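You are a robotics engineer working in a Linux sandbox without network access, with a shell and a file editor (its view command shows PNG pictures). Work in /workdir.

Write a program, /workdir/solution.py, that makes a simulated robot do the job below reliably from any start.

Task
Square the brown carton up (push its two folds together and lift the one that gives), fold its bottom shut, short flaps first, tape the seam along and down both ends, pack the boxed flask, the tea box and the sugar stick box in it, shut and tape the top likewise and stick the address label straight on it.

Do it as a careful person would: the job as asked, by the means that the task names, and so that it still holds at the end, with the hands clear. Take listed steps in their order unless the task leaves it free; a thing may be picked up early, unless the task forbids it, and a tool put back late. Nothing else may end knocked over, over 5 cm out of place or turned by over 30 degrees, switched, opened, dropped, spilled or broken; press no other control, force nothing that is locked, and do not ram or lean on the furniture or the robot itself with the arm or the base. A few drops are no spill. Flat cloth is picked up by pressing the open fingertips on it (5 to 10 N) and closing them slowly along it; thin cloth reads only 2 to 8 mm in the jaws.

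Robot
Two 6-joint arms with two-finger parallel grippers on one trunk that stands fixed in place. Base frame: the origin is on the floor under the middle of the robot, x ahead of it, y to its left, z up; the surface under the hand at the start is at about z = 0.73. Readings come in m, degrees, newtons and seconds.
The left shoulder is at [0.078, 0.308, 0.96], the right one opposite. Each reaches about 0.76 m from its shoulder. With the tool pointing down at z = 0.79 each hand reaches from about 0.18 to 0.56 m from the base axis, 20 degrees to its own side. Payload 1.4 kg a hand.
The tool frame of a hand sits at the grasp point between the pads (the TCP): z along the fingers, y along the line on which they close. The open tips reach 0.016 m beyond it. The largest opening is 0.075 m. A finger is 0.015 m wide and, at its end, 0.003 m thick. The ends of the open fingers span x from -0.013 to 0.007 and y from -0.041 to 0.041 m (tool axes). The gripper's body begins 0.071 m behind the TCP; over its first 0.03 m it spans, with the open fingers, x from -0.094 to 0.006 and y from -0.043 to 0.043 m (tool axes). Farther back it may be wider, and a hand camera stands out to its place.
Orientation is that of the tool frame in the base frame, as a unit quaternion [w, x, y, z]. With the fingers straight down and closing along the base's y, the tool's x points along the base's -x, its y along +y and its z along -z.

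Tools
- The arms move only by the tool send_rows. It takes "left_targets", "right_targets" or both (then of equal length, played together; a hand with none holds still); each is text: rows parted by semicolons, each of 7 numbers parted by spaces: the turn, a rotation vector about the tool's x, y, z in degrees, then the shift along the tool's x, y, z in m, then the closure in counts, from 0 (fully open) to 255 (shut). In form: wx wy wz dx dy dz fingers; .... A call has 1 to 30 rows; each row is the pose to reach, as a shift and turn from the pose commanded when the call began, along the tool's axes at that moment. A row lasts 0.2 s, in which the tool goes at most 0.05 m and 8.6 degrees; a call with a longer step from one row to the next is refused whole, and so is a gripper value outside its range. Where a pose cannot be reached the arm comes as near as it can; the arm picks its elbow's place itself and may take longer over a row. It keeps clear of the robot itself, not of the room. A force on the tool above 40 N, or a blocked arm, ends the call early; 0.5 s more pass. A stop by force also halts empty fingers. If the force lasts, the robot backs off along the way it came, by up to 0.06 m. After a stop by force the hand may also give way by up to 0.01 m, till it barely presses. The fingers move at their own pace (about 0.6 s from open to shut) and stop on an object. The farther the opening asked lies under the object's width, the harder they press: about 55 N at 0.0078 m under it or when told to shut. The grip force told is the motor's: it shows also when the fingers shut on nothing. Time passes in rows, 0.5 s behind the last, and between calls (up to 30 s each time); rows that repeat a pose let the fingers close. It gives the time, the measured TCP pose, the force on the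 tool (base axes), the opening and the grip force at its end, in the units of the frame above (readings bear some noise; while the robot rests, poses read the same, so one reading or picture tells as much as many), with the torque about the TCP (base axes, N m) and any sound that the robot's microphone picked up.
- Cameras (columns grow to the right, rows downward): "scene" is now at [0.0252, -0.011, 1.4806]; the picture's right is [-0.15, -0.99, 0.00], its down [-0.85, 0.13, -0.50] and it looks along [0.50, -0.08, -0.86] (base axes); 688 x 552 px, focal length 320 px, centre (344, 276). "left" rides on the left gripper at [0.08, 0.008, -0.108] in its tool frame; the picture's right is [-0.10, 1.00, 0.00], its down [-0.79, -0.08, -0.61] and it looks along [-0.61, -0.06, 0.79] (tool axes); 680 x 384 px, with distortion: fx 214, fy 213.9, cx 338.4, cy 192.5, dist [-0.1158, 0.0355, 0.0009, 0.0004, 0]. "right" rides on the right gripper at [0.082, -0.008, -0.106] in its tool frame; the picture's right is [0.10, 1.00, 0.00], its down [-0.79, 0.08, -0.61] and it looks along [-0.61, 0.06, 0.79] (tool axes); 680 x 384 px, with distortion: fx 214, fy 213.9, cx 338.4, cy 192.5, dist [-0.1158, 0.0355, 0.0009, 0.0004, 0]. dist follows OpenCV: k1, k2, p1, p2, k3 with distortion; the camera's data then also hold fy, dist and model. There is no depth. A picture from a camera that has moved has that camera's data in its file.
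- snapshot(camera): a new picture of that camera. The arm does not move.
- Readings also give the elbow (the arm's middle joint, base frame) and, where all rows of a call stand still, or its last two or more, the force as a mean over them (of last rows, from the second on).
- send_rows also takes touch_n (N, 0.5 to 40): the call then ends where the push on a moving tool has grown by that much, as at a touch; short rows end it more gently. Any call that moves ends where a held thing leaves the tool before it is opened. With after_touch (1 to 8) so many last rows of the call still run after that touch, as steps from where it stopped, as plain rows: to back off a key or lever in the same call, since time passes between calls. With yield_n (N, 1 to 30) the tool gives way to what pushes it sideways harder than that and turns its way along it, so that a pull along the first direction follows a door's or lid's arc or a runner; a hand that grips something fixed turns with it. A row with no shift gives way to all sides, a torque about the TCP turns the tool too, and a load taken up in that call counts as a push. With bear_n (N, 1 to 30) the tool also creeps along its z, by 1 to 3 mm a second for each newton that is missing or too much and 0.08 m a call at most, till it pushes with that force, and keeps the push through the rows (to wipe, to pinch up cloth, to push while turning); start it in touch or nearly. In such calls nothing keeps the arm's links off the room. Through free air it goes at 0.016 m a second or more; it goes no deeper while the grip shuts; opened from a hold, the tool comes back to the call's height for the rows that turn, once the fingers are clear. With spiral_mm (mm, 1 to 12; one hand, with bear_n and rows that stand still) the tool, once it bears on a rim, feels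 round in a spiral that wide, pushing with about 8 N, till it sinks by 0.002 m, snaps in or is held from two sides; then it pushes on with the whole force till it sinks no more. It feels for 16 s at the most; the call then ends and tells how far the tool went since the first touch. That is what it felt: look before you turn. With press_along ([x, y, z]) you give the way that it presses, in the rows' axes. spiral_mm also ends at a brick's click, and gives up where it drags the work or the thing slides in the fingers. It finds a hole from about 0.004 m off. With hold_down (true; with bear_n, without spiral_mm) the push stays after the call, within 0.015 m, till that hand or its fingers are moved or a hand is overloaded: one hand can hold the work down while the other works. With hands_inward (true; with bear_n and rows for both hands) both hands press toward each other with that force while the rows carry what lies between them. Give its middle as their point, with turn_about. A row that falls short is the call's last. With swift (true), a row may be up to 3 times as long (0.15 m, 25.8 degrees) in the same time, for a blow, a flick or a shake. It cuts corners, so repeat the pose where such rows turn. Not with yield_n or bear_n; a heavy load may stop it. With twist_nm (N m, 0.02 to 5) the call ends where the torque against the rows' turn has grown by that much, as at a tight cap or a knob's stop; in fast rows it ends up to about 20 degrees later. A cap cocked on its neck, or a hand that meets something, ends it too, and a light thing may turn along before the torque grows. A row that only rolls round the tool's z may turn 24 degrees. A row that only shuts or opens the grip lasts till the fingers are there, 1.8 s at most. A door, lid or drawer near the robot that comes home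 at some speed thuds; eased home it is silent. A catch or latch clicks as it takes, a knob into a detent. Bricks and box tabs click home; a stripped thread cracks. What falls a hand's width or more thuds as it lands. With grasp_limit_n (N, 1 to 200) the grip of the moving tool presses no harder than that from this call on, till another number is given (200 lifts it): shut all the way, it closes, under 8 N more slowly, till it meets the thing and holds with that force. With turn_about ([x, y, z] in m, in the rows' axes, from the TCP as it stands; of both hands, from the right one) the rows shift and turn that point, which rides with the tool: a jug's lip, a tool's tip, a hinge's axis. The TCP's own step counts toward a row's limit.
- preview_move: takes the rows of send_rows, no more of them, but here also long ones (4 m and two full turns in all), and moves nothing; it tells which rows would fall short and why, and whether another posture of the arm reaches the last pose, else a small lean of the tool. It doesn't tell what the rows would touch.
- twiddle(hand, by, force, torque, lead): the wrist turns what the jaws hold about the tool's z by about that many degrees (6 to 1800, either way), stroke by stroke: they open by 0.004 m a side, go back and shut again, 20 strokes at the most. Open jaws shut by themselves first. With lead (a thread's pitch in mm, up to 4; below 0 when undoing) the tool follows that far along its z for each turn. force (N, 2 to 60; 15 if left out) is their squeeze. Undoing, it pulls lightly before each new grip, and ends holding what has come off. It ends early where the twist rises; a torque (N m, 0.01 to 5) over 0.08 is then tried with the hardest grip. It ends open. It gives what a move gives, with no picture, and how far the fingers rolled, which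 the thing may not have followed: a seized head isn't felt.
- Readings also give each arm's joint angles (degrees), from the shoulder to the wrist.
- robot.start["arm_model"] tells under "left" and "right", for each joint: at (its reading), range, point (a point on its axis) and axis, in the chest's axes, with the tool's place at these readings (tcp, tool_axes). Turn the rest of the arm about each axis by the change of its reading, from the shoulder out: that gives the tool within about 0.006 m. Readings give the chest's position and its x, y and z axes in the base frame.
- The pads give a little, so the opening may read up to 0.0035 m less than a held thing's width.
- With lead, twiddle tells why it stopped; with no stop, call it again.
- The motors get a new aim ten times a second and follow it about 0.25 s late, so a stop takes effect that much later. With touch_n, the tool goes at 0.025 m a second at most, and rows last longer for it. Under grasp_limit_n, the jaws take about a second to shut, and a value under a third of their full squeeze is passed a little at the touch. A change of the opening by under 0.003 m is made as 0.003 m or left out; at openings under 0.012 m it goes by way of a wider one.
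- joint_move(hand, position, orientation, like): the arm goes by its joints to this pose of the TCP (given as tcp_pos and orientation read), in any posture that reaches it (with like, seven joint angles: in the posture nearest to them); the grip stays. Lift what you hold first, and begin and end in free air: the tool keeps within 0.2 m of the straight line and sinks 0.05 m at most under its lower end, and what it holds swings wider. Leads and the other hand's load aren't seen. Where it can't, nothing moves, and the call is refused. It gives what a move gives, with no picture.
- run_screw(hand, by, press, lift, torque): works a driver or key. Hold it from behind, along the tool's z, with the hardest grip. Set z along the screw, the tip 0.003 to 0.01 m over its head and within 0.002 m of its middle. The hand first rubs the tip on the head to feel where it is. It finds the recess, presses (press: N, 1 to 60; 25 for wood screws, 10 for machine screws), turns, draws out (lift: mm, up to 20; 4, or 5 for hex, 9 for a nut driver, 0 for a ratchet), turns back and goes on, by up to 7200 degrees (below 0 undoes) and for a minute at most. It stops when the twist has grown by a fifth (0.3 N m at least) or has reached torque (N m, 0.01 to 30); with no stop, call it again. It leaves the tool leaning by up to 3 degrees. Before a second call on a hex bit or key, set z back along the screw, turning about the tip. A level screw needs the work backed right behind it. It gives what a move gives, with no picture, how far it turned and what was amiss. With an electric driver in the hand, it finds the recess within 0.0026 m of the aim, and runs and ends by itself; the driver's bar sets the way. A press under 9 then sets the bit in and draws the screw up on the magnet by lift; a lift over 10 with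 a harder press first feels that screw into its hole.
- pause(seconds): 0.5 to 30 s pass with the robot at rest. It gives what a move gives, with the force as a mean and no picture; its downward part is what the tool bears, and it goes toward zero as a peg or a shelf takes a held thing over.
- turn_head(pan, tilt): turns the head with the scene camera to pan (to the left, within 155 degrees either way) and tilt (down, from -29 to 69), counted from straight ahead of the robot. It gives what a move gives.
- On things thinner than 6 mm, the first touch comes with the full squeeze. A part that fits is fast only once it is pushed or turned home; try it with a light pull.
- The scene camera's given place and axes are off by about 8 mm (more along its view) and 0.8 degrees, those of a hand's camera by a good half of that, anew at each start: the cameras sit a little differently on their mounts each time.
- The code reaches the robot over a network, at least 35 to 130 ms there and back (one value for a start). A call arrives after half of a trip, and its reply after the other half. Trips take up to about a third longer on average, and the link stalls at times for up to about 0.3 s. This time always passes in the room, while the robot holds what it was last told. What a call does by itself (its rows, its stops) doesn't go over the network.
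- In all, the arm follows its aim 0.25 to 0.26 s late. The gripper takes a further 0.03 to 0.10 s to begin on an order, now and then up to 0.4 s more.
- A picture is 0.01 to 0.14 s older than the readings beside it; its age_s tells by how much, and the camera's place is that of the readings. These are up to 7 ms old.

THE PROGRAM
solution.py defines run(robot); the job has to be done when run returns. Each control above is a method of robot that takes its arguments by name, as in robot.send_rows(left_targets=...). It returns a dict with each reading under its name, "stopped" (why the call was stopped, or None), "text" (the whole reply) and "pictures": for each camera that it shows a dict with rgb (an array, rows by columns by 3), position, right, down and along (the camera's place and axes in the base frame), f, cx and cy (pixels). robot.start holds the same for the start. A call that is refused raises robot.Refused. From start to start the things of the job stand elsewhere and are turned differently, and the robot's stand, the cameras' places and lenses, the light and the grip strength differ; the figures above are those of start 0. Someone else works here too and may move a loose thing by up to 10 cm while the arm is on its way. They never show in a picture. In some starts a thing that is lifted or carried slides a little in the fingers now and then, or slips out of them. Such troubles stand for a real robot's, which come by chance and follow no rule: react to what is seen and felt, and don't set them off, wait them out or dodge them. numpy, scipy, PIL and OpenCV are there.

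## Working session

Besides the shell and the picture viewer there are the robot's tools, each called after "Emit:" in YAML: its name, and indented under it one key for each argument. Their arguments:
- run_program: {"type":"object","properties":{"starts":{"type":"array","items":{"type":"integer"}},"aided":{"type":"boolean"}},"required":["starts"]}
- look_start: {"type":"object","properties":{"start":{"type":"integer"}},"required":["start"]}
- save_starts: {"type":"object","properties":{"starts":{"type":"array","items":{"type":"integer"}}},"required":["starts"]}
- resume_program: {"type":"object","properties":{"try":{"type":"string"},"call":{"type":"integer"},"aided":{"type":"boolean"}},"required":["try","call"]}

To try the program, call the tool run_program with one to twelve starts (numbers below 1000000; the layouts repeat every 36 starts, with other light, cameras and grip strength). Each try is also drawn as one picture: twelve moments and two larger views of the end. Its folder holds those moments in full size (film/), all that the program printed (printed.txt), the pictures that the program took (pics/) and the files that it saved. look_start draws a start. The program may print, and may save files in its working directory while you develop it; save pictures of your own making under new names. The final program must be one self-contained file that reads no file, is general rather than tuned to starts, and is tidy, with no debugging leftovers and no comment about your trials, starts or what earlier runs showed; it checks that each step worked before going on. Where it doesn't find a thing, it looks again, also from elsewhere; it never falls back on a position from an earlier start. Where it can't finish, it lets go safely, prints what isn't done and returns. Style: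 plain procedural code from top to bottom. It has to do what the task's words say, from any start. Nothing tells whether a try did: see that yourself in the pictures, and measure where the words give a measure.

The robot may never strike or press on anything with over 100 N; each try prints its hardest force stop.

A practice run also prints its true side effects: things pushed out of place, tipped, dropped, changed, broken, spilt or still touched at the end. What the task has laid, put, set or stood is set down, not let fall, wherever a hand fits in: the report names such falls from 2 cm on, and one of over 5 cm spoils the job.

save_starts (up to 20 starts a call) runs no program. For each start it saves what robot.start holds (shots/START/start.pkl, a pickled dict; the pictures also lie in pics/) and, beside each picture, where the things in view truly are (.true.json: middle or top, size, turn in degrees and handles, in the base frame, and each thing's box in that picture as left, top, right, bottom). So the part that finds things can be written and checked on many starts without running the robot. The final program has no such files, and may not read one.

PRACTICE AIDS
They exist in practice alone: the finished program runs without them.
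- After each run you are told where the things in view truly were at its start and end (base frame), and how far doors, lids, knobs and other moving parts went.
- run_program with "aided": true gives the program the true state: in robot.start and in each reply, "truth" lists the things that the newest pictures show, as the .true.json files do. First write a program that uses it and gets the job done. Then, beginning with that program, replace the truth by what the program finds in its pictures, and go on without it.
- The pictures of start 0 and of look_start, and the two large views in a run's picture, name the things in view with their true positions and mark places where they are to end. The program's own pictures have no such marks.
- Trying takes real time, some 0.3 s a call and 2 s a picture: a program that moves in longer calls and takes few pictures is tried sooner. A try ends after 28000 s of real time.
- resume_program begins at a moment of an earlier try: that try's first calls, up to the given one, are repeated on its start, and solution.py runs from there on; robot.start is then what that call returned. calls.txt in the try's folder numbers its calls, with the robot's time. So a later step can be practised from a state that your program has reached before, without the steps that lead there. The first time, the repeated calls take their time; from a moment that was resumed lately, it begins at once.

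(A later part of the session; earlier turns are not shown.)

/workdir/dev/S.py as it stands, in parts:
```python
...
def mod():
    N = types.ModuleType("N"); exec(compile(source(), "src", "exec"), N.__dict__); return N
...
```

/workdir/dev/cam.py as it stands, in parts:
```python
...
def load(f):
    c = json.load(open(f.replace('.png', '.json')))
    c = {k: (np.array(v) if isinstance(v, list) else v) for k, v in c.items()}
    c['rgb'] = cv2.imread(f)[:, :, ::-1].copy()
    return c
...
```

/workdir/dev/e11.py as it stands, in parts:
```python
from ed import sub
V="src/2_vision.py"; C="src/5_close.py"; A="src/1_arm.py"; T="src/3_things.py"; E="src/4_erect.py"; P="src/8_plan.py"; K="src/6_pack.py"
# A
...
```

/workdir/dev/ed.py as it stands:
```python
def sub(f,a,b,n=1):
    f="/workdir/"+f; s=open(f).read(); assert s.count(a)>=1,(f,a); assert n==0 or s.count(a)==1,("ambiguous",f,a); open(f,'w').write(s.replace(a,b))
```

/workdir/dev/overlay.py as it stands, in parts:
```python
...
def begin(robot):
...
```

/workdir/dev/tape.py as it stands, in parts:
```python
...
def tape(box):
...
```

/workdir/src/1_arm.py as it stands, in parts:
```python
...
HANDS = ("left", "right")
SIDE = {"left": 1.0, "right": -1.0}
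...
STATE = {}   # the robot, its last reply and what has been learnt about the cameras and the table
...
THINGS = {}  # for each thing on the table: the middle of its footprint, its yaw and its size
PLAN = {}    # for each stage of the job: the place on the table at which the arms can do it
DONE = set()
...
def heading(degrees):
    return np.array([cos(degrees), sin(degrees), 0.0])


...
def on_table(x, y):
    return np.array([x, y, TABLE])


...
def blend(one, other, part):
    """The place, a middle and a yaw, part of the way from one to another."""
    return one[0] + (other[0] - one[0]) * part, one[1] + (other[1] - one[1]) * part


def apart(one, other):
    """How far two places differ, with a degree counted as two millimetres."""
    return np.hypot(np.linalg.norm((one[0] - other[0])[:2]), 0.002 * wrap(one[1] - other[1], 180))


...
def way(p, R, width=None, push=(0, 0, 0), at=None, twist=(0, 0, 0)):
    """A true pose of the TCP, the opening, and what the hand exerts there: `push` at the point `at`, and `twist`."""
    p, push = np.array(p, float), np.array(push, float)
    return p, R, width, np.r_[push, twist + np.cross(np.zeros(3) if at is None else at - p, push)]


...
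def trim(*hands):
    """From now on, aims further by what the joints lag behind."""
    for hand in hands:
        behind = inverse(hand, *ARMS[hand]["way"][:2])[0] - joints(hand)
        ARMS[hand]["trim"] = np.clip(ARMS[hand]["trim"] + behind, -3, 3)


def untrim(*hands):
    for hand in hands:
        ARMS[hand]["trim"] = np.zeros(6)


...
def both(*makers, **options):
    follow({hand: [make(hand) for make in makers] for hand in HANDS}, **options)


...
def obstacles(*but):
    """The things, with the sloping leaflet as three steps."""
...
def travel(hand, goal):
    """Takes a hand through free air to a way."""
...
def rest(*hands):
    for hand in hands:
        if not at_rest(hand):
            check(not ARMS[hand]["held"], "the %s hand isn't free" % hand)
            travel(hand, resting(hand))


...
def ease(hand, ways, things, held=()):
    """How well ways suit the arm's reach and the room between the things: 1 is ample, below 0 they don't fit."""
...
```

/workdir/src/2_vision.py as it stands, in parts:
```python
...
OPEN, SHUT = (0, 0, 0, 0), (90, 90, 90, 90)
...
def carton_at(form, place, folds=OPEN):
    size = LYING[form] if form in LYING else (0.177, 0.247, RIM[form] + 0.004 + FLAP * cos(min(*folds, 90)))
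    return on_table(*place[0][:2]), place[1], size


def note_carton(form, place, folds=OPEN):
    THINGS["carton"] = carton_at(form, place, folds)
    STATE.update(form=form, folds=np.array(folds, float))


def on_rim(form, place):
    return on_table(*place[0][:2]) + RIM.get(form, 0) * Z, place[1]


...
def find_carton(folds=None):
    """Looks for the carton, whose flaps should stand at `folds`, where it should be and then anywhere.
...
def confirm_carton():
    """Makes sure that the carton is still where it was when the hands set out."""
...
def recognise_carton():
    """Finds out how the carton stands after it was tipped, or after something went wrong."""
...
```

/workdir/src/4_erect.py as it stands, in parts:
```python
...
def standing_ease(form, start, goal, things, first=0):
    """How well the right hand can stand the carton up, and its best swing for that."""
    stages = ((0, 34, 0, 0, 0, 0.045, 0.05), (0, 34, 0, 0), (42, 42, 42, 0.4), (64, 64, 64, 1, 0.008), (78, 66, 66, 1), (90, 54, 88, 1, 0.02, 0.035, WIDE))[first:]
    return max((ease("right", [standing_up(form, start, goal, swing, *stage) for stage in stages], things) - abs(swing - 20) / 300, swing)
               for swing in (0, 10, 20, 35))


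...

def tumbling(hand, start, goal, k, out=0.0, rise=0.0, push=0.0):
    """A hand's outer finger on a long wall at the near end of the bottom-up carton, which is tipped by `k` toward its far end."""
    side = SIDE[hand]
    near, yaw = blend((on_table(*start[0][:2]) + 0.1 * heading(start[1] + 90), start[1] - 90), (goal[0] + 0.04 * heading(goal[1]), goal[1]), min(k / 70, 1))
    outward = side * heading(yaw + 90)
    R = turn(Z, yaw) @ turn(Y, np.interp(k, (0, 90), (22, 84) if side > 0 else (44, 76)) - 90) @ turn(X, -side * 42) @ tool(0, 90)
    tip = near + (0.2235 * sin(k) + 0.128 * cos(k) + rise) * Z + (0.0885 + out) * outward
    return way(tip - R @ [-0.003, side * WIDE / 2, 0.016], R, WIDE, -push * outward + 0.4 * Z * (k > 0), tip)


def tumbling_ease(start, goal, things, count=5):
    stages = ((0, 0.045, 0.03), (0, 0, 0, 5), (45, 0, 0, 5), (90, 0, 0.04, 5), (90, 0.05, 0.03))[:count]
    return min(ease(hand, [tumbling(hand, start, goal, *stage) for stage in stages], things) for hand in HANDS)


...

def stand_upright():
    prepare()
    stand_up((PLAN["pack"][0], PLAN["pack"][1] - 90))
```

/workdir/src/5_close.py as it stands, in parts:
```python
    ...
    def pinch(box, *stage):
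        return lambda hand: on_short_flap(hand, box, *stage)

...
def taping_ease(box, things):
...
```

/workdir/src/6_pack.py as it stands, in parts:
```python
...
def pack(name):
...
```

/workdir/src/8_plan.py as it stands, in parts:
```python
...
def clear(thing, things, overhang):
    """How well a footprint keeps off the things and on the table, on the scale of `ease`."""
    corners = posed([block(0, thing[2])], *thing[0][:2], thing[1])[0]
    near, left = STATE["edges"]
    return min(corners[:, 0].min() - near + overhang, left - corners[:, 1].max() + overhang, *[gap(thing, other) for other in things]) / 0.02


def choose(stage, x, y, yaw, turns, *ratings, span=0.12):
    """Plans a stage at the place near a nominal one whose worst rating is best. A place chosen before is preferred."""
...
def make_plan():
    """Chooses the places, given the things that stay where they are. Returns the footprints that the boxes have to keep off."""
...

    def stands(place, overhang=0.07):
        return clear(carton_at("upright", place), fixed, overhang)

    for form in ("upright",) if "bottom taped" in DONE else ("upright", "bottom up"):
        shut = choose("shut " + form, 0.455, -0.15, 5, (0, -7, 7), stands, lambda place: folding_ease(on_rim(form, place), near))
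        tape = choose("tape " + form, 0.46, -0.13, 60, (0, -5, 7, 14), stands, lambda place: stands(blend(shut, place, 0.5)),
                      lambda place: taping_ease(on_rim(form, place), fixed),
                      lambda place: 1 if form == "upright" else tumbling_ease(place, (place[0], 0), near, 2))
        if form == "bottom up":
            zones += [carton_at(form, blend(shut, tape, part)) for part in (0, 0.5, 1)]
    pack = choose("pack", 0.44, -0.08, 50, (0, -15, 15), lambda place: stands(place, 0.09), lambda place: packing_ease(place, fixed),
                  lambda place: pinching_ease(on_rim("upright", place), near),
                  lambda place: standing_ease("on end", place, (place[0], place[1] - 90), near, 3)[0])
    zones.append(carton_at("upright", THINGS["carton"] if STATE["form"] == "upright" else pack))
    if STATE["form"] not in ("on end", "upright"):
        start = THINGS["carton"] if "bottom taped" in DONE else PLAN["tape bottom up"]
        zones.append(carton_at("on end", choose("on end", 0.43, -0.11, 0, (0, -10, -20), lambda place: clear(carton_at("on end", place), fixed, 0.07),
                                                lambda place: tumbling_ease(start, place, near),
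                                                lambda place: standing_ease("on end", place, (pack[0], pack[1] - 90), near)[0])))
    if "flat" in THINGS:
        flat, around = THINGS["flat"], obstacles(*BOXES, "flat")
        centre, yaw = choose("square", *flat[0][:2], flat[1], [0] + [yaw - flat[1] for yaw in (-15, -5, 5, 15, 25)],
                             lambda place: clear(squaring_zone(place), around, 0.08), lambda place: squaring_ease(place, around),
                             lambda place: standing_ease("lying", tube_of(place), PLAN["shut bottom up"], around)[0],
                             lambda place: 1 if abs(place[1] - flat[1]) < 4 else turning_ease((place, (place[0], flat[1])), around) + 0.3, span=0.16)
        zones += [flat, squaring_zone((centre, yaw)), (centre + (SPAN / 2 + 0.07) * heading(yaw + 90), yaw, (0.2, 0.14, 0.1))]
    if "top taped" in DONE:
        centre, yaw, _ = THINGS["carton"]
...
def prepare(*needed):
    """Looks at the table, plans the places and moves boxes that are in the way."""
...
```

View /workdir/v/a.png

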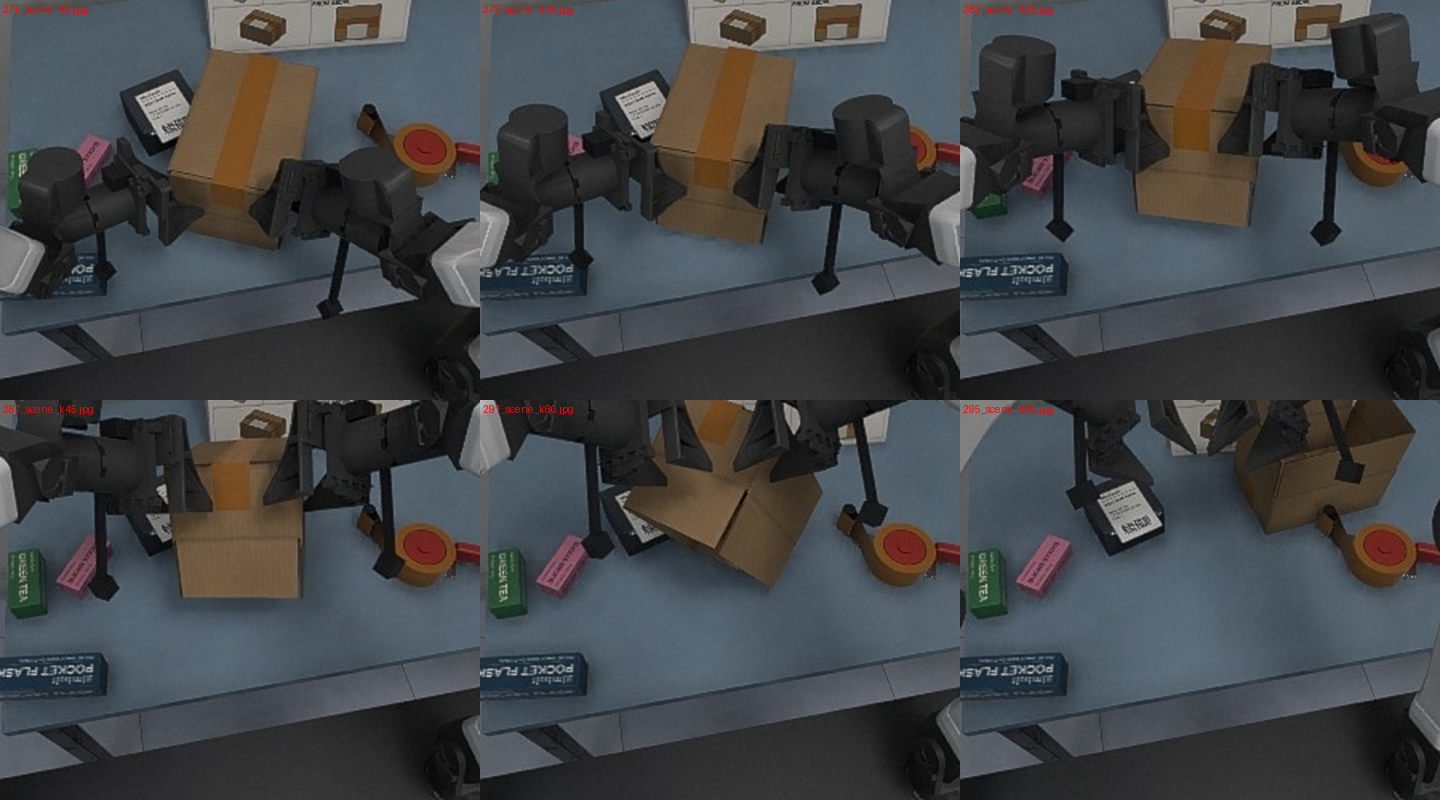

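```bash
cd /workdir/dev; cat S.py; cat sq.py; cat dry.py | head -40
```

```text
"""offline access to the source"""
import types, glob, pickle, json, cv2, numpy as np
from cam import load
from V import sheet, draw
def source(): return "".join(open(f).read() for f in sorted(glob.glob("/workdir/src/[0-9]_*.py")))
def mod():
    N = types.ModuleType("N"); exec(compile(source(), "src", "exec"), N.__dict__); return N
class Still:
    """a robot that shows given pictures"""
    def __init__(s, last, files): s.start = last; s.files = files
    def snapshot(s, camera): return dict(s.start, pictures={camera: load(s.files[camera])})
    def turn_head(s, **k): pass
def replay(N, file):
    camera, picture, state, truth = pickle.load(open(file, "rb")); st, arms, things, plan, *done = pickle.loads(state); N.DONE.clear(); N.DONE.update(*done)
    picture = dict(picture, rgb=cv2.imdecode(picture["rgb"], 1))
    class R:
        def snapshot(s, camera): return {"pictures": {camera: picture}}
    for d, new in ((N.STATE, st), (N.ARMS, arms), (N.THINGS, things), (N.PLAN, plan)): d.clear(); d.update(new)
    N.STATE["robot"] = R(); return camera, truth
from S import *
from multiprocessing import Pool
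L=pickle.load(open("layouts.pkl","rb"))
def one(s):
    N=mod(); last=pickle.load(open(f'../shots/{s}/start.pkl','rb'))
    class R: start=last
    N.begin(R()); N.THINGS.clear(); N.THINGS.update(L[s][1]); N.STATE["edges"]=L[s][0]; N.STATE["gun place"]=N.THINGS["gun"]
    N.make_plan(); a=(N.PLAN["square"],N.STATE["scores"]["square"]); sc=dict(N.STATE["scores"]); del N.PLAN["square"]; ch=N.choose
    N.choose=lambda st,x,y,yaw,turns,*r,**k: ch(st,x,y,yaw,(0,),*r,**k) if st=="square" else N.PLAN[st]
    N.make_plan(); b=(N.PLAN["square"],N.STATE["scores"]["square"]); f=N.THINGS["flat"]
    t=lambda p:"%d,%d,%d"%(*(p[0][:2]*100).round(),round(p[1]))
    return "%d (%s)>(%s)%.1f|(%s)%.1f"%(s,t(f),t(a[0]),a[1],t(b[0]),b[1])
if __name__=="__main__": print("  ".join(Pool(2).imap(one,range(36))))
"""dry run on layouts: python dry.py starts..."""
from S import *
import sys,time,traceback
from multiprocessing import Pool
L=pickle.load(open("layouts.pkl","rb"))
import os; VERB=os.environ.get('V')
def one(s):
    N=mod(); last=pickle.load(open(f'../shots/{s}/start.pkl','rb')); out=[]; worst={}
    class R:
        Refused=RuntimeError; start=last
        def send_rows(s,**k): return dict(last,stopped=None,text="",heard="rip")
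        def turn_head(s,**k): pass
    N.begin(R()); N.THINGS.clear(); N.THINGS.update(L[s][1]); N.STATE["edges"]=L[s][0]; N.STATE["shear"]=0; N.STATE["gun place"]=N.THINGS["gun"]
    N.read_pose=lambda h:N.ARMS[h]["way"][:2]; N.DONE.add("bearings"); N.confirm_carton=N.glance=N.recognise_carton=lambda:None; N.bare_length=lambda *a:0; N.settle=lambda h:None
    N.opening=lambda h:max(N.ARMS[h]["way"][2],.022 if N.ARMS[h]["held"] else .003)
    N.look=lambda c="scene":None; N.find=lambda n,v:True; N.survey=lambda *a:None; N.check=lambda a,b:None
    N.find_label=lambda v,g,z:(g,1)
    def fc(folds=None,loose=4):
        N.note_carton(N.STATE["form"],N.THINGS["carton"],N.STATE["folds"] if folds is None else folds); return N.on_rim(N.STATE["form"],N.THINGS["carton"])
    N.find_carton=fc; po=N.point_of
    def point_of(h,spot):
        w=N.ARMS[h]["way"][3][:3]; return po(h,spot)+(w*.003 if np.linalg.norm(w)>12 else 0)
    ro=N.roller_on
    def roller_on(box):
        a,s,u=ro(box); return a+.03*(a<-.13 and u>-.006),s,u-.03*(a>.125)
    N.roller_on=roller_on
    N.point_of=point_of; fo=N.follow; moves=[]
    def where():
        f=sys._getframe(2)
        while f.f_code.co_name in("move","both","travel","rest","roll","set_grip"): f=f.f_back
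        return "%s:%d"%(f.f_code.co_name,f.f_lineno)
    def follow(paths,**k):
        at=where()
        def note(kind,v,limit):
            if v<limit: key=(at.split(":")[0],kind); worst[key]=min(worst.get(key,(9e9,)),(round(v),at.split(":")[1]))
        for h,path in paths.items():
            for p,Rr,w,wr in path:
                q,m=N.inverse(h,p,Rr)
                if m<-5 and VERB: print(at,h,p.round(2),q.round(),round(m))
                note(h[0]+"reach",min(m,N.spare(h,q+N.wind_up(h,q,wr))),1)
```

```bash
cd /workdir/dev; cat > e13.py <<'EOF'
from ed import sub
E="src/4_erect.py"; P="src/8_plan.py"
sub(E,'''def tumbling(hand, start, goal, k, out=0.0, rise=0.0, push=0.0):
    """A hand's outer finger on a long wall at the near end of the bottom-up carton, which is tipped by `k` toward its far end."""
    side = SIDE[hand]
    near, yaw = blend((on_table(*start[0][:2]) + 0.1 * heading(start[1] + 90), start[1] - 90), (goal[0] + 0.04 * heading(goal[1]), goal[1]), min(k / 70, 1))
''','''def pivot(start, goal, k):
    """The spot under the pinch at the near end of the bottom-up carton, and the way to its far end, toward which it is tipped by `k`."""
    first, last = on_table(*start[0][:2]) + 0.1 * heading(start[1] + 90), goal[0] + 0.04 * heading(goal[1])
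    return first + (last - first) * min(k / 70, 1), np.interp(k, SWING, (start[1] - 90, goal[1]))


SWING = (25, 70)


def swept(start, goal):
    """Footprints of the lower part of the carton on its way."""
    stages = [(*pivot(start, goal, k), ahead) for k, ahead in ((15, 0.204), (30, 0.176), (50, 0.14), (70, 0.13))]
    return [(near + (ahead - 0.03) / 2 * heading(yaw), yaw, (ahead + 0.03, 0.177, 0.08)) for near, yaw, ahead in stages]


def tumbling(hand, start, goal, k, out=0.0, rise=0.0, push=0.0):
    """A hand's outer finger on a long wall at that pinch."""
    side, (near, yaw) = SIDE[hand], pivot(start, goal, k)
''')
sub(E,'''def tumbling_ease(start, goal, things, count=5):
    stages = ((0, 0.045, 0.03), (0, 0, 0, 5), (45, 0, 0, 5), (90, 0, 0.04, 5), (90, 0.05, 0.03))[:count]
    return min(ease(hand, [tumbling(hand, start, goal, *stage) for stage in stages], things) for hand in HANDS)
''','''def tumbling_ease(start, goal, things):
    """How well the hands can lay the carton on end at `goal`; with none, how well they can take hold of it."""
    stages = ((25, 0, 0, 5), (45, 0, 0, 5), (90, 0, 0.04, 5), (90, 0.05, 0.03)) if goal else ((0, 0.045, 0.03), (0, 0, 0, 5))
    return min(ease(hand, [tumbling(hand, start, goal or start, *stage) for stage in stages], things) for hand in HANDS)
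''')
sub(P,"tumbling_ease(place, (place[0], 0), near, 2)","tumbling_ease(place, None, near)")
sub(P,'''        zones.append(carton_at("on end", choose("on end", 0.43, -0.11, 0, (0, -10, -20), lambda place: clear(carton_at("on end", place), fixed, 0.07),
                                                lambda place: tumbling_ease(start, place, near),
                                                lambda place: standing_ease("on end", place, (pack[0], pack[1] - 90), near)[0])))
''','''        on_end = choose("on end", 0.43, -0.11, 0, (0, -10, -20), lambda place: clear(carton_at("on end", place), fixed, 0.07),
                        lambda place: min(clear(part, fixed, 0.15) for part in swept(start, place)), lambda place: tumbling_ease(start, place, near),
                        lambda place: standing_ease("on end", place, (pack[0], pack[1] - 90), near)[0])
        zones += [carton_at("on end", on_end), *swept(start, on_end)]
''')
EOF
python3 e13.py; cat > sq2.py <<'EOF'
from S import *
from multiprocessing import Pool
import sys
L=pickle.load(open("layouts.pkl","rb"))
def one(s):
    N=mod(); last=pickle.load(open(f'../shots/{s}/start.pkl','rb'))
    class R: start=last
    N.begin(R()); N.THINGS.clear(); N.THINGS.update(L[s][1]); N.STATE["edges"]=L[s][0]; N.STATE["gun place"]=N.THINGS["gun"]
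    N.THINGS.pop("flat"); N.STATE["form"]="bottom up"
    t=lambda p:"%d,%d,%d"%(*(p[0][:2]*100).round(),round(p[1])); out="%d"%s
    for sw in ((0,70),(25,70),(45,90)):
        N.SWING=sw; N.PLAN.pop("on end",None); N.make_plan(); sc=N.STATE["scores"]
        if sw[0]==0:
            p=N.PLAN["tape bottom up"]; fixed=N.obstacles(*N.BOXES,"flat","carton","gun")
            out+=" tape(%s)%.1f [st %.1f tp %.1f tu %.1f] end"%(t(p),sc["tape bottom up"],N.clear(N.carton_at("upright",p),fixed,.07),N.taping_ease(N.on_rim("bottom up",p),fixed),N.tumbling_ease(p,None,fixed))
        out+=" (%s)%.1f"%(t(N.PLAN["on end"]),sc["on end"])
    return out+" pack %.1f tapeU %.1f shut %.1f %.1f"%(sc["pack"],sc["tape upright"],sc["shut bottom up"],sc["shut upright"])
if __name__=="__main__": print("\n".join(Pool(2).imap(one,[int(a) for a in sys.argv[1:]] or range(36))))
EOF
export OMP_NUM_THREADS=1 OPENBLAS_NUM_THREADS=1; time python3 sq2.py
```

```text
0 tape(48,-9,60)0.3 [st 0.7 tp 0.3 tu 0.6] end (41,-13,0)0.8 (41,-11,0)0.8 (41,-11,0)0.8 pack 0.8 tapeU 0.6 shut 0.6 0.8
1 tape(48,-7,60)0.4 [st 3.0 tp 0.4 tu 0.6] end (41,-11,0)0.8 (41,-11,0)0.8 (41,-11,0)0.8 pack 0.8 tapeU 0.5 shut 0.6 0.8
2 tape(48,-7,60)0.4 [st 1.3 tp 0.4 tu 0.6] end (41,-13,0)0.8 (41,-11,0)0.8 (41,-11,0)0.8 pack 0.8 tapeU 0.6 shut 0.6 0.8
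3 tape(48,-7,60)0.4 [st 1.9 tp 0.4 tu 0.6] end (41,-11,0)0.8 (41,-11,0)0.8 (41,-11,0)0.8 pack 0.8 tapeU 0.5 shut 0.6 0.8
4 tape(48,-9,60)0.0 [st 1.9 tp 0.0 tu 0.6] end (41,-11,0)0.8 (41,-11,0)0.8 (41,-11,0)0.8 pack 0.8 tapeU 0.2 shut 0.6 0.8
5 tape(48,-7,60)0.4 [st 0.7 tp 0.4 tu 0.6] end (37,-15,0)0.8 (41,-13,0)0.8 (41,-11,0)0.8 pack 0.8 tapeU 0.6 shut 0.6 0.8
6 tape(48,-7,60)0.4 [st 2.4 tp 0.4 tu 0.6] end (41,-11,0)0.8 (41,-11,0)0.8 (41,-11,0)0.8 pack 0.8 tapeU 0.6 shut 0.6 0.8
7 tape(48,-7,60)0.4 [st 2.7 tp 0.4 tu 0.6] end (41,-11,0)0.8 (41,-11,0)0.8 (41,-11,0)0.8 pack 0.8 tapeU 0.5 shut 0.6 0.8
8 tape(48,-7,60)0.4 [st 2.4 tp 0.4 tu 0.6] end (41,-11,0)0.8 (41,-11,0)0.8 (41,-11,0)0.8 pack 0.8 tapeU 0.6 shut 0.6 0.8
9 tape(48,-7,60)0.4 [st 4.9 tp 0.4 tu 0.6] end (41,-11,0)0.8 (41,-11,0)0.8 (41,-11,0)0.8 pack 0.8 tapeU 0.6 shut 0.6 0.8
10 tape(46,-11,55)-0.1 [st 1.4 tp -0.0 tu -0.1] end (41,-13,0)0.8 (41,-11,0)0.8 (41,-11,0)0.8 pack 0.8 tapeU 0.2 shut 0.8 0.8
11 tape(40,-19,67)-0.1 [st 2.7 tp 0.4 tu -0.1] end (39,-15,0)0.8 (39,-15,0)0.8 (37,-11,0)0.8 pack 0.8 tapeU 0.2 shut 0.6 0.8
12 tape(48,-9,60)0.3 [st 1.0 tp 0.3 tu 0.6] end (41,-13,0)0.8 (41,-11,0)0.8 (41,-11,0)0.8 pack 0.8 tapeU 0.6 shut 0.6 0.8
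13 tape(46,-11,67)-0.0 [st 1.0 tp 0.3 tu -0.0] end (41,-13,0)0.8 (41,-11,0)0.8 (41,-11,0)0.8 pack 0.8 tapeU 0.3 shut 0.8 0.8
14 tape(48,-7,60)0.4 [st 2.2 tp 0.4 tu 0.6] end (41,-11,0)0.8 (41,-11,0)0.8 (41,-11,0)0.8 pack 0.8 tapeU 0.5 shut 0.6 0.8
15 tape(48,-7,60)0.4 [st 2.4 tp 0.4 tu 0.6] end (41,-11,0)0.8 (41,-11,0)0.8 (41,-11,0)0.8 pack 0.8 tapeU 0.6 shut 0.6 0.8
16 tape(48,-7,60)0.4 [st 1.6 tp 0.4 tu 0.6] end (41,-11,0)0.8 (41,-11,0)0.8 (41,-11,0)0.8 pack 0.8 tapeU 0.2 shut 0.6 0.8
17 tape(48,-7,60)0.4 [st 3.3 tp 0.4 tu 0.6] end (41,-11,0)0.8 (41,-11,0)0.8 (41,-11,0)0.8 pack 0.8 tapeU 0.6 shut 0.6 0.8
18 tape(48,-7,60)0.4 [st 1.0 tp 0.4 tu 0.6] end (41,-11,0)0.8 (41,-11,0)0.8 (41,-11,0)0.8 pack 0.8 tapeU 0.6 shut 0.6 0.8
19 tape(46,-11,55)-0.1 [st 0.0 tp 0.0 tu -0.1] end (31,-19,-10)0.7 (35,-15,0)0.8 (35,-15,0)0.8 pack 0.8 tapeU 0.5 shut 0.6 0.8
20 tape(48,-7,60)0.4 [st 2.4 tp 0.4 tu 0.6] end (41,-11,0)0.8 (41,-11,0)0.8 (41,-11,0)0.8 pack 0.8 tapeU 0.6 shut 0.6 0.8
21 tape(48,-7,60)0.4 [st 2.4 tp 0.4 tu 0.6] end (41,-11,0)0.8 (41,-11,0)0.8 (41,-11,0)0.8 pack 0.8 tapeU 0.6 shut 0.6 0.8
22 tape(48,-7,60)0.4 [st 4.9 tp 0.4 tu 0.6] end (41,-11,0)0.8 (41,-11,0)0.8 (41,-11,0)0.8 pack 0.8 tapeU 0.6 shut 0.6 0.8
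23 tape(46,-11,60)-0.2 [st 3.1 tp 0.2 tu -0.2] end (41,-11,0)0.8 (41,-11,0)0.8 (41,-11,0)0.8 pack 0.8 tapeU 0.2 shut 0.6 0.8
24 tape(48,-7,60)0.4 [st 4.8 tp 0.4 tu 0.6] end (41,-11,0)0.8 (41,-11,0)0.8 (41,-11,0)0.8 pack 0.8 tapeU 0.5 shut 0.6 0.8
25 tape(46,-11,60)-0.2 [st 0.7 tp 0.1 tu -0.2] end (37,-13,0)0.8 (39,-11,0)0.8 (39,-11,0)0.8 pack 0.8 tapeU 0.2 shut 0.6 0.8
26 tape(48,-7,60)0.4 [st 2.1 tp 0.4 tu 0.6] end (41,-11,0)0.8 (41,-11,0)0.8 (41,-11,0)0.8 pack 0.8 tapeU 0.5 shut 0.6 0.8
27 tape(48,-7,60)0.4 [st 4.8 tp 0.4 tu 0.6] end (41,-11,0)0.8 (41,-11,0)0.8 (41,-11,0)0.8 pack 0.8 tapeU 0.5 shut 0.6 0.8
28 tape(48,-7,60)0.4 [st 2.2 tp 0.4 tu 0.6] end (41,-11,0)0.8 (41,-11,0)0.8 (41,-11,0)0.8 pack 0.8 tapeU 0.6 shut 0.6 0.8
29 tape(48,-7,60)0.4 [st 2.1 tp 0.4 tu 0.6] end (41,-11,0)0.8 (41,-11,0)0.8 (41,-11,0)0.8 pack 0.8 tapeU 0.5 shut 0.6 0.8
30 tape(46,-11,67)-0.0 [st 0.6 tp 0.3 tu -0.0] end (35,-17,0)0.7 (37,-13,0)0.8 (39,-13,0)0.8 pack 0.8 tapeU 0.5 shut 0.6 0.8
31 tape(48,-9,60)0.3 [st 0.5 tp 0.3 tu 0.6] end (35,-15,-10)0.8 (41,-13,0)0.8 (41,-13,0)0.8 pack 0.8 tapeU 0.5 shut 0.6 0.8
32 tape(46,-11,67)-0.0 [st 0.7 tp 0.3 tu -0.0] end (37,-13,-10)0.7 (39,-15,0)0.8 (39,-13,0)0.8 pack 0.8 tapeU 0.5 shut 0.6 0.8
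33 tape(48,-9,60)0.3 [st 0.9 tp 0.3 tu 0.6] end (37,-15,0)0.8 (41,-13,0)0.8 (41,-11,0)0.8 pack 0.8 tapeU 0.6 shut 0.6 0.8
34 tape(46,-13,67)-0.2 [st 3.0 tp -0.2 tu -0.0] end (41,-11,0)0.8 (41,-11,0)0.8 (41,-11,0)0.8 pack 0.8 tapeU -0.0 shut 0.6 0.8
35 tape(48,-7,60)0.4 [st 2.7 tp 0.4 tu 0.6] end (41,-11,0)0.8 (41,-11,0)0.8 (41,-11,0)0.8 pack 0.8 tapeU 0.6 shut 0.6 0.8
real	4m35.279s
user	8m44.305s
sys	0m0.190s
```

```bash
cd /workdir/dev; cat > e14.py <<'EOF'
from ed import sub
E="src/4_erect.py"; P="src/8_plan.py"
sub(E,'''np.interp(k, SWING, (start[1] - 90, goal[1]))


SWING = (25, 70)
''','''np.interp(k, (25, 70), (start[1] - 90, goal[1]))
''')
s=open("/workdir/"+E).read(); a=s.index("def tumbling_ease"); b=s.index("def stand_upright")
s=s[:a]+'''def tumbling_ease(start, goal, stages, things):
    return min(ease(hand, [tumbling(hand, start, goal, *stage) for stage in stages], things) for hand in HANDS)


def lay_on_end():
    """Lifts the near end of the bottom-up carton between both hands till it hangs, and sets it down on its far end.
    Where the hands have no room for that, they first slide it by a higher hold."""
    prepare()
    start, roomy, goal = find_carton(), PLAN["lift"], PLAN["on end"]

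    def at(*stage, place=None):
        return lambda hand: tumbling(hand, place or start, goal, *stage)

    for hand in HANDS:
        travel(hand, at(*HIGH_HOLD[0])(hand))
    confirm_carton()
    if apart(start, roomy) > 0.01:
        both(at(0, 0.015, 0.035), at(*HIGH_HOLD[1]), *[at(0, out, 0.035, push, place=roomy) for out, push in ((0, 3), (0, 0), (0.04, 0))], speed=0.05)
        note_carton("bottom up", roomy, SHUT)
        start = find_carton()
    both(at(*LOW_HOLD[0]), at(0, 0.015), speed=0.12, grasp_limit_n=200)
    trim(*HANDS)
    both(at(*LOW_HOLD[1]), speed=0.06)
    both(*[at(*stage) for stage in TIPPING], speed=0.08, spin=30)
    both(at(90, 0, -0.008, 5), speed=0.06)
    untrim(*HANDS)
    both(at(90), at(90, 0.02), at(90, 0.05, 0.03), speed=0.1)
    note_carton("on end", goal)
    rest(*HANDS)
    recognise_carton()


'''+s[b:]
s=s.replace('''def pivot(start, goal, k):''','''HIGH_HOLD = ((0, 0.045, 0.035), (0, 0, 0.035, 3))
LOW_HOLD = ((0, 0.028, 0.005), (0, 0, 0, 5))
TIPPING = ((10, 0, 0.005, 5), (25, 0, 0.005, 5), (45, 0, 0.005, 5), (60, 0, 0.012, 5), (90, 0, 0.04, 5))


def pivot(start, goal, k):''')
open("/workdir/"+E,"w").write(s)
sub(P,"tumbling_ease(place, None, near)","tumbling_ease(place, place, HIGH_HOLD, near)")
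sub(P,'''        start = THINGS["carton"] if "bottom taped" in DONE else PLAN["tape bottom up"]
''','''        centre, yaw = (THINGS["carton"] if "bottom taped" in DONE else PLAN["tape bottom up"])[:2]
        PLAN.pop("lift", None)
        start = choose("lift", *centre[:2], yaw, (0, -8), stands, lambda place: 0.4 + tumbling_ease(place, place, LOW_HOLD, near), span=0.06)
''')
sub(P,"lambda place: tumbling_ease(start, place, near),","\n                        lambda place: tumbling_ease(start, place, TIPPING[1:] + ((90, 0.05, 0.03),), near),")
sub(P,", \n",",\n")
sub(P,'zones += [carton_at("on end", on_end), *swept','zones += [carton_at("bottom up", start), carton_at("on end", on_end), *swept')
EOF
python3 e14.py; python3 - <<'EOF'
s=open("sq2.py").read()
a=s.index("    for sw in"); b=s.index("    return out")
s=s[:a]+'''    N.make_plan(); sc=N.STATE["scores"]
    for n in ("tape bottom up","lift","on end"): out+=" %s(%s)%.1f"%(n[:4],t(N.PLAN[n]),sc[n])
'''+s[b:]
open("sq2.py","w").write(s)
EOF
export OMP_NUM_THREADS=1 OPENBLAS_NUM_THREADS=1; time python3 sq2.py 1 4 10 11 13 19 23 25 30 32 34 0; sed -n 40,80p dry.py
```

```text
1 tape(44,-13,67)0.6 lift(48,-13,67)0.8 on e(41,-11,0)0.8 pack 0.8 tapeU 0.5 shut 0.6 0.8
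4 tape(44,-13,67)0.6 lift(48,-13,67)0.8 on e(41,-11,0)0.8 pack 0.8 tapeU 0.2 shut 0.6 0.8
10 tape(40,-15,74)0.5 lift(38,-13,74)0.4 on e(41,-11,0)0.8 pack 0.8 tapeU 0.2 shut 0.8 0.8
11 tape(40,-19,67)0.4 lift(40,-17,67)0.4 on e(39,-15,0)0.8 pack 0.8 tapeU 0.2 shut 0.6 0.8
13 tape(44,-13,67)0.6 lift(48,-13,67)0.8 on e(41,-11,0)0.8 pack 0.8 tapeU 0.3 shut 0.8 0.8
19 tape(44,-15,67)0.6 lift(48,-17,67)0.8 on e(35,-11,0)0.8 pack 0.8 tapeU 0.5 shut 0.6 0.8
23 tape(44,-13,67)0.6 lift(48,-13,67)0.8 on e(41,-11,0)0.8 pack 0.8 tapeU 0.2 shut 0.6 0.8
25 tape(44,-15,67)0.6 lift(48,-21,67)0.7 on e(41,-13,0)0.8 pack 0.8 tapeU 0.2 shut 0.6 0.8
30 tape(44,-13,67)0.6 lift(48,-13,67)0.8 on e(37,-11,0)0.8 pack 0.8 tapeU 0.5 shut 0.6 0.8
32 tape(44,-13,67)0.6 lift(48,-13,67)0.8 on e(39,-15,0)0.8 pack 0.8 tapeU 0.5 shut 0.6 0.8
34 tape(40,-15,74)0.5 lift(38,-13,74)0.4 on e(41,-11,0)0.8 pack 0.8 tapeU -0.0 shut 0.6 0.8
0 tape(44,-13,67)0.6 lift(48,-13,67)0.8 on e(41,-11,0)0.8 pack 0.8 tapeU 0.6 shut 0.6 0.8
                note(h[0]+"reach",min(m,N.spare(h,q+N.wind_up(h,q,wr))),1)
                b=N.body(h,q,N.ARMS[h]["way"][2] if w is None else w,N.ARMS[h]["held"])
                note(h[0]+"trunk",1000*N.room(*b,[]),0); trunk,N.TRUNK=N.TRUNK,[]
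                for n in N.THINGS:
                    if n in("carton","flat") or (at.split(":")[0] in("pick_up","put_down") and N.gap(N.THINGS[n],(p,0,(0.01,0.01)))<.03): continue
                    note(h[0]+"hits "+n,1000*N.room(*b,N.obstacles(*[o for o in N.THINGS if o!=n])[:None if n=="leaflet" else 1]),0)
                N.TRUNK=trunk
        if at.startswith("put_down") and k.get("speed")==.05: moves.append(N.ARMS[list(paths)[0]]["grasp"][0][0]+list(paths)[0][0].upper())
        fo(paths,**k)
    N.follow=follow; t=time.time(); N.rest(*N.HANDS)
    for name,step,_ in N.STEPS[1:]:
        N.STATE["scores"]={}
        try: step()
        except N.Trouble as e: out.append("TROUBLE %s: %s"%(name,e)); break
        if name.startswith("squar"): out.append("plan "+" ".join("%s%d"%(k[:2]+k[5:6],round(10*v)) for k,v in N.STATE["scores"].items() if v<.55)+"".join(" %s(%d %d %d)"%(k[:2],*N.PLAN[k][0][:2]*100,N.PLAN[k][1]) for k in("square","shut bottom up","tape bottom up","on end","pack")))
        if name.startswith("stick"): out.append("lab %.1f"%N.STATE["scores"]["label"])
    return "%d %ds %s "%(s,time.time()-t,"".join(moves))+"; ".join(out)+" "+"; ".join("%s:%s %s %d"%(k[0],v[1],k[1],v[0]) for k,v in worst.items())
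if __name__=="__main__":
    for r in Pool(2).imap(one,map(int,sys.argv[1:])): print(r,flush=True)
real	0m45.271s
user	1m25.049s
sys	0m0.099s
```

```bash
cd /workdir/dev; cat > e15.py <<'EOF'
from ed import sub
P="src/8_plan.py"
sub(P,'''lambda place: 1 if form == "upright" else tumbling_ease(place, place, HIGH_HOLD, near))''','''lambda place: 1 if form == "upright" else max(tumbling_ease(place, place, LOW_HOLD, near),
                                                                    min(tumbling_ease(place, place, HIGH_HOLD, near), 0.2)))''')
sub(P,"(0, -8), stands, lambda place: 0.4 + tumbling_ease(place, place, LOW_HOLD, near), span=0.06)","(0, -7, -14), stands, lambda place: 0.4 + tumbling_ease(place, place, LOW_HOLD, near), span=0.1)")
sub("src/4_erect.py","*[at(0, out, 0.035, push, place=roomy) for out, push in ((0, 3), (0, 0), (0.04, 0))], speed=0.05)","at(*HIGH_HOLD[1], place=blend(start, roomy, 0.5)),\n             *[at(0, out, 0.035, push, place=roomy) for out, push in ((0, 3), (0, 0), (0.04, 0))], speed=0.05)")
EOF
python3 e15.py; export OMP_NUM_THREADS=1 OPENBLAS_NUM_THREADS=1; time python3 sq2.py 1 4 10 11 13 19 23 25 30 32 34 0; sed -i 's/N.settle=lambda h:None/N.settle=lambda h:None; N.note_slip=lambda:None/' dry.py; python3 dry.py 10 11 25 34 8 9
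```

```text
1 tape(46,-11,60)0.2 lift(50,-11,60)0.8 on e(41,-11,0)0.8 pack 0.8 tapeU 0.5 shut 0.6 0.8
4 tape(46,-11,60)0.2 lift(50,-11,60)0.8 on e(41,-11,0)0.8 pack 0.8 tapeU 0.2 shut 0.6 0.8
10 tape(40,-19,67)0.2 lift(48,-13,67)0.8 on e(41,-11,0)0.8 pack 0.8 tapeU 0.2 shut 0.8 0.8
11 tape(40,-19,67)0.2 lift(40,-17,67)0.4 on e(39,-15,0)0.8 pack 0.8 tapeU 0.2 shut 0.6 0.8
13 tape(46,-11,60)0.2 lift(50,-15,60)0.8 on e(41,-11,0)0.8 pack 0.8 tapeU 0.3 shut 0.8 0.8
19 tape(44,-13,67)0.2 lift(48,-17,67)0.8 on e(35,-11,0)0.8 pack 0.8 tapeU 0.5 shut 0.6 0.8
23 tape(46,-11,60)0.2 lift(50,-11,60)0.8 on e(41,-11,0)0.8 pack 0.8 tapeU 0.2 shut 0.6 0.8
25 tape(44,-13,67)0.2 lift(48,-23,67)0.8 on e(41,-11,0)0.8 pack 0.8 tapeU 0.2 shut 0.6 0.8
30 tape(46,-11,60)0.2 lift(50,-13,60)0.8 on e(37,-15,0)0.8 pack 0.8 tapeU 0.5 shut 0.6 0.8
32 tape(46,-11,60)0.2 lift(50,-13,60)0.8 on e(39,-15,0)0.8 pack 0.8 tapeU 0.5 shut 0.6 0.8
34 tape(40,-19,67)0.2 lift(48,-19,67)0.8 on e(41,-11,0)0.8 pack 0.8 tapeU -0.0 shut 0.6 0.8
0 tape(46,-11,60)0.2 lift(50,-11,60)0.8 on e(41,-11,0)0.8 pack 0.8 tapeU 0.6 shut 0.6 0.8
10 45s sRtLfLgRgRgRgR plan tau2 tab2 pa1 sq(36 -25 5) sh(37 -14 5) ta(40 -19 67) on(41 -10 0) pa(40 -5 35); lab 0.8 hold_shut:1471 ltrunk -24
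11 42s sLfLgRgRgRgR plan tau2 tab2 li4 sq(41 -16 15) sh(43 -12 5) ta(40 -19 67) on(39 -14 0) pa(40 -5 35); lab 0.8 lay_on_end:1271 rreach -1; lay_on_end:1271 rtrunk -22; hold_shut:1471 ltrunk -24
25 51s sLfLtLgRgRgRgR plan tau2 tab2 sqe2 pa-1 sq(44 -9 15) sh(43 -12 5) ta(44 -12 67) on(41 -10 0) pa(40 -5 35); lab 0.8 hold_shut:1471 ltrunk -24
34 63s sLfLgRgRgRgR plan tau0 tab2 pa2 sq(40 -15 15) sh(43 -12 5) ta(40 -19 67) on(41 -10 0) pa(40 -5 35); lab 0.8 start_strip:1558 rhits leaflet -67; mount_edge:1580 rhits leaflet -14; end_strip:1627 rreach 0
8 16s sLfLgRgRgRgR plan tab2 sqe0 pa5 sq(47 -15 9) sh(43 -12 5) ta(46 -10 60) on(41 -10 0) pa(42 -3 35); lab 0.8 pop_open:1125 rhits gun 0
9 22s sLfLtLgRgRgRgR plan tab2 sqe1 pa-2 sq(46 -10 15) sh(43 -12 5) ta(46 -10 60) on(41 -10 0) pa(40 -5 35); lab 0.8 
real	0m55.747s
user	1m46.973s
sys	0m0.124s
```

```bash
cd /workdir; sed -n '/^def make_plan/,/return zones/p' src/8_plan.py; cd dev; export OMP_NUM_THREADS=1 OPENBLAS_NUM_THREADS=1; cat > q1.py <<'EOF'
from S import *
L=pickle.load(open("layouts.pkl","rb"))
N=mod(); s=1; last=pickle.load(open(f'../shots/{s}/start.pkl','rb'))
class R: start=last
N.begin(R()); N.THINGS.clear(); N.THINGS.update(L[s][1]); N.STATE["edges"]=L[s][0]
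fixed=N.obstacles(*N.BOXES,"flat","carton","gun")
for x,y,w in ((.48,-.07,60),(.48,-.09,60),(.48,-.11,60),(.46,-.11,60),(.46,-.13,60),(.46,-.13,67),(.44,-.13,67),(.40,-.19,67),(.50,-.11,60)):
    p=(N.on_table(x,y),w)
    print(x,y,w,"tape %.2f"%N.taping_ease(N.on_rim("bottom up",p),fixed),[ "%s %.2f"%(h[0],N.ease(h,[N.tumbling(h,p,p,*st)],fixed)) for st in N.HIGH_HOLD+N.LOW_HOLD for h in N.HANDS])
for s in (10,11,34,4,19): print(s,[(n,(L[s][1][n][0][:2]*100).round(),round(L[s][1][n][1])) for n in ("leaflet","feeder")])
EOF
python3 q1.py
```

```text
def make_plan():
    """Chooses the places, given the things that stay where they are. Returns the footprints that the boxes have to keep off."""
    fixed, zones = obstacles(*BOXES, "flat", "carton", "gun"), []
    choose("gun", 0.42, -0.5, 65, (0, -10, 10, -20), lambda place: clear((*place, (0.2, 0.1, 0.06)), fixed, 0.015),
           lambda place: grasp_ease("right", FOR_TAPING, place, fixed), lambda place: gun_grasp(STATE["gun place"], place, fixed)[0])
    near = fixed + [(*PLAN["gun"], (0.307, 0.125, 0.058))]

    def stands(place, overhang=0.07):
        return clear(carton_at("upright", place), fixed, overhang)

    for form in ("upright",) if "bottom taped" in DONE else ("upright", "bottom up"):
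        shut = choose("shut " + form, 0.455, -0.15, 5, (0, -7, 7), stands, lambda place: folding_ease(on_rim(form, place), near))
        tape = choose("tape " + form, 0.46, -0.13, 60, (0, -5, 7, 14), stands, lambda place: stands(blend(shut, place, 0.5)),
                      lambda place: taping_ease(on_rim(form, place), fixed),
                      lambda place: 1 if form == "upright" else max(tumbling_ease(place, place, LOW_HOLD, near),
                                                                    min(tumbling_ease(place, place, HIGH_HOLD, near), 0.2)))
        if form == "bottom up":
            zones += [carton_at(form, blend(shut, tape, part)) for part in (0, 0.5, 1)]
    pack = choose("pack", 0.44, -0.08, 50, (0, -15, 15), lambda place: stands(place, 0.09), lambda place: packing_ease(place, fixed),
                  lambda place: pinching_ease(on_rim("upright", place), near),
                  lambda place: standing_ease("on end", place, (place[0], place[1] - 90), near, 3)[0])
    zones.append(carton_at("upright", THINGS["carton"] if STATE["form"] == "upright" else pack))
    if STATE["form"] not in ("on end", "upright"):
        centre, yaw = (THINGS["carton"] if "bottom taped" in DONE else PLAN["tape bottom up"])[:2]
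        PLAN.pop("lift", None)
        start = choose("lift", *centre[:2], yaw, (0, -7, -14), stands, lambda place: 0.4 + tumbling_ease(place, place, LOW_HOLD, near), span=0.1)
        on_end = choose("on end", 0.43, -0.11, 0, (0, -10, -20), lambda place: clear(carton_at("on end", place), fixed, 0.07),
                        lambda place: min(clear(part, fixed, 0.15) for part in swept(start, place)),
                        lambda place: tumbling_ease(start, place, TIPPING[1:] + ((90, 0.05, 0.03),), near),
                        lambda place: standing_ease("on end", place, (pack[0], pack[1] - 90), near)[0])
        zones += [carton_at("bottom up", start), carton_at("on end", on_end), *swept(start, on_end)]
    if "flat" in THINGS:
        flat, around = THINGS["flat"], obstacles(*BOXES, "flat")
        centre, yaw = choose("square", *flat[0][:2], flat[1], [0] + [yaw - flat[1] for yaw in (-15, -5, 5, 15, 25)],
                             lambda place: clear(squaring_zone(place), around, 0.08), lambda place: squaring_ease(place, around),
                             lambda place: standing_ease("lying", tube_of(place), PLAN["shut bottom up"], around)[0],
                             lambda place: 1 if abs(place[1] - flat[1]) < 4 else turning_ease((place, (place[0], flat[1])), around) + 0.3, span=0.16)
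        zones += [flat, squaring_zone((centre, yaw)), (centre + (SPAN / 2 + 0.07) * heading(yaw + 90), yaw, (0.2, 0.14, 0.1))]
    if "top taped" in DONE:
        centre, yaw, _ = THINGS["carton"]
        choose("label", *centre[:2], yaw, (0,), stands, lambda place: labelling_ease(place, fixed), span=0.16)
    return zones
0.48 -0.07 60 tape 0.44 ['l 1.00', 'r 0.81', 'l 1.00', 'r 1.00', 'l 1.00', 'r 0.15', 'l 1.00', 'r 0.83']
0.48 -0.09 60 tape 0.31 ['l 1.00', 'r 0.81', 'l 1.00', 'r 1.00', 'l 1.00', 'r 0.15', 'l 1.00', 'r 0.83']
0.48 -0.11 60 tape -0.70 ['l 1.00', 'r 0.81', 'l 1.00', 'r 1.00', 'l 1.00', 'r 0.15', 'l 1.00', 'r 0.83']
0.46 -0.11 60 tape 0.18 ['l 1.00', 'r 0.64', 'l 1.00', 'r 0.87', 'l 1.00', 'r -0.77', 'l 1.00', 'r -0.17']
0.46 -0.13 60 tape -0.36 ['l 1.00', 'r 0.64', 'l 1.00', 'r 0.87', 'l 1.00', 'r -0.77', 'l 1.00', 'r -0.17']
0.46 -0.13 67 tape -0.18 ['l 1.00', 'r 0.65', 'l 1.00', 'r 0.93', 'l 1.00', 'r -0.54', 'l 1.00', 'r -0.04']
0.44 -0.13 67 tape 0.68 ['l 1.00', 'r 0.64', 'l 1.00', 'r 0.64', 'l 1.00', 'r -0.86', 'l 1.00', 'r -1.04']
0.4 -0.19 67 tape 0.40 ['l 1.00', 'r 0.64', 'l 1.00', 'r 0.64', 'l 1.00', 'r -0.86', 'l 1.00', 'r -0.10']
0.5 -0.11 60 tape -2.16 ['l 1.00', 'r 1.00', 'l 1.00', 'r 1.00', 'l 1.00', 'r 1.00', 'l 1.00', 'r 1.00']
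10 [('leaflet', array([ 74., -34.]), 2), ('feeder', array([56.,  6.]), 4)]
11 [('leaflet', array([ 72., -22.]), 15), ('feeder', array([57., 12.]), 12)]
34 [('leaflet', array([ 75., -16.]), -14), ('feeder', array([63., 16.]), -18)]
4 [('leaflet', array([ 78., -34.]), 4), ('feeder', array([56.,  8.]), -31)]
19 [('leaflet', array([ 85., -34.]), -5), ('feeder', array([60., -0.]), 19)]
```

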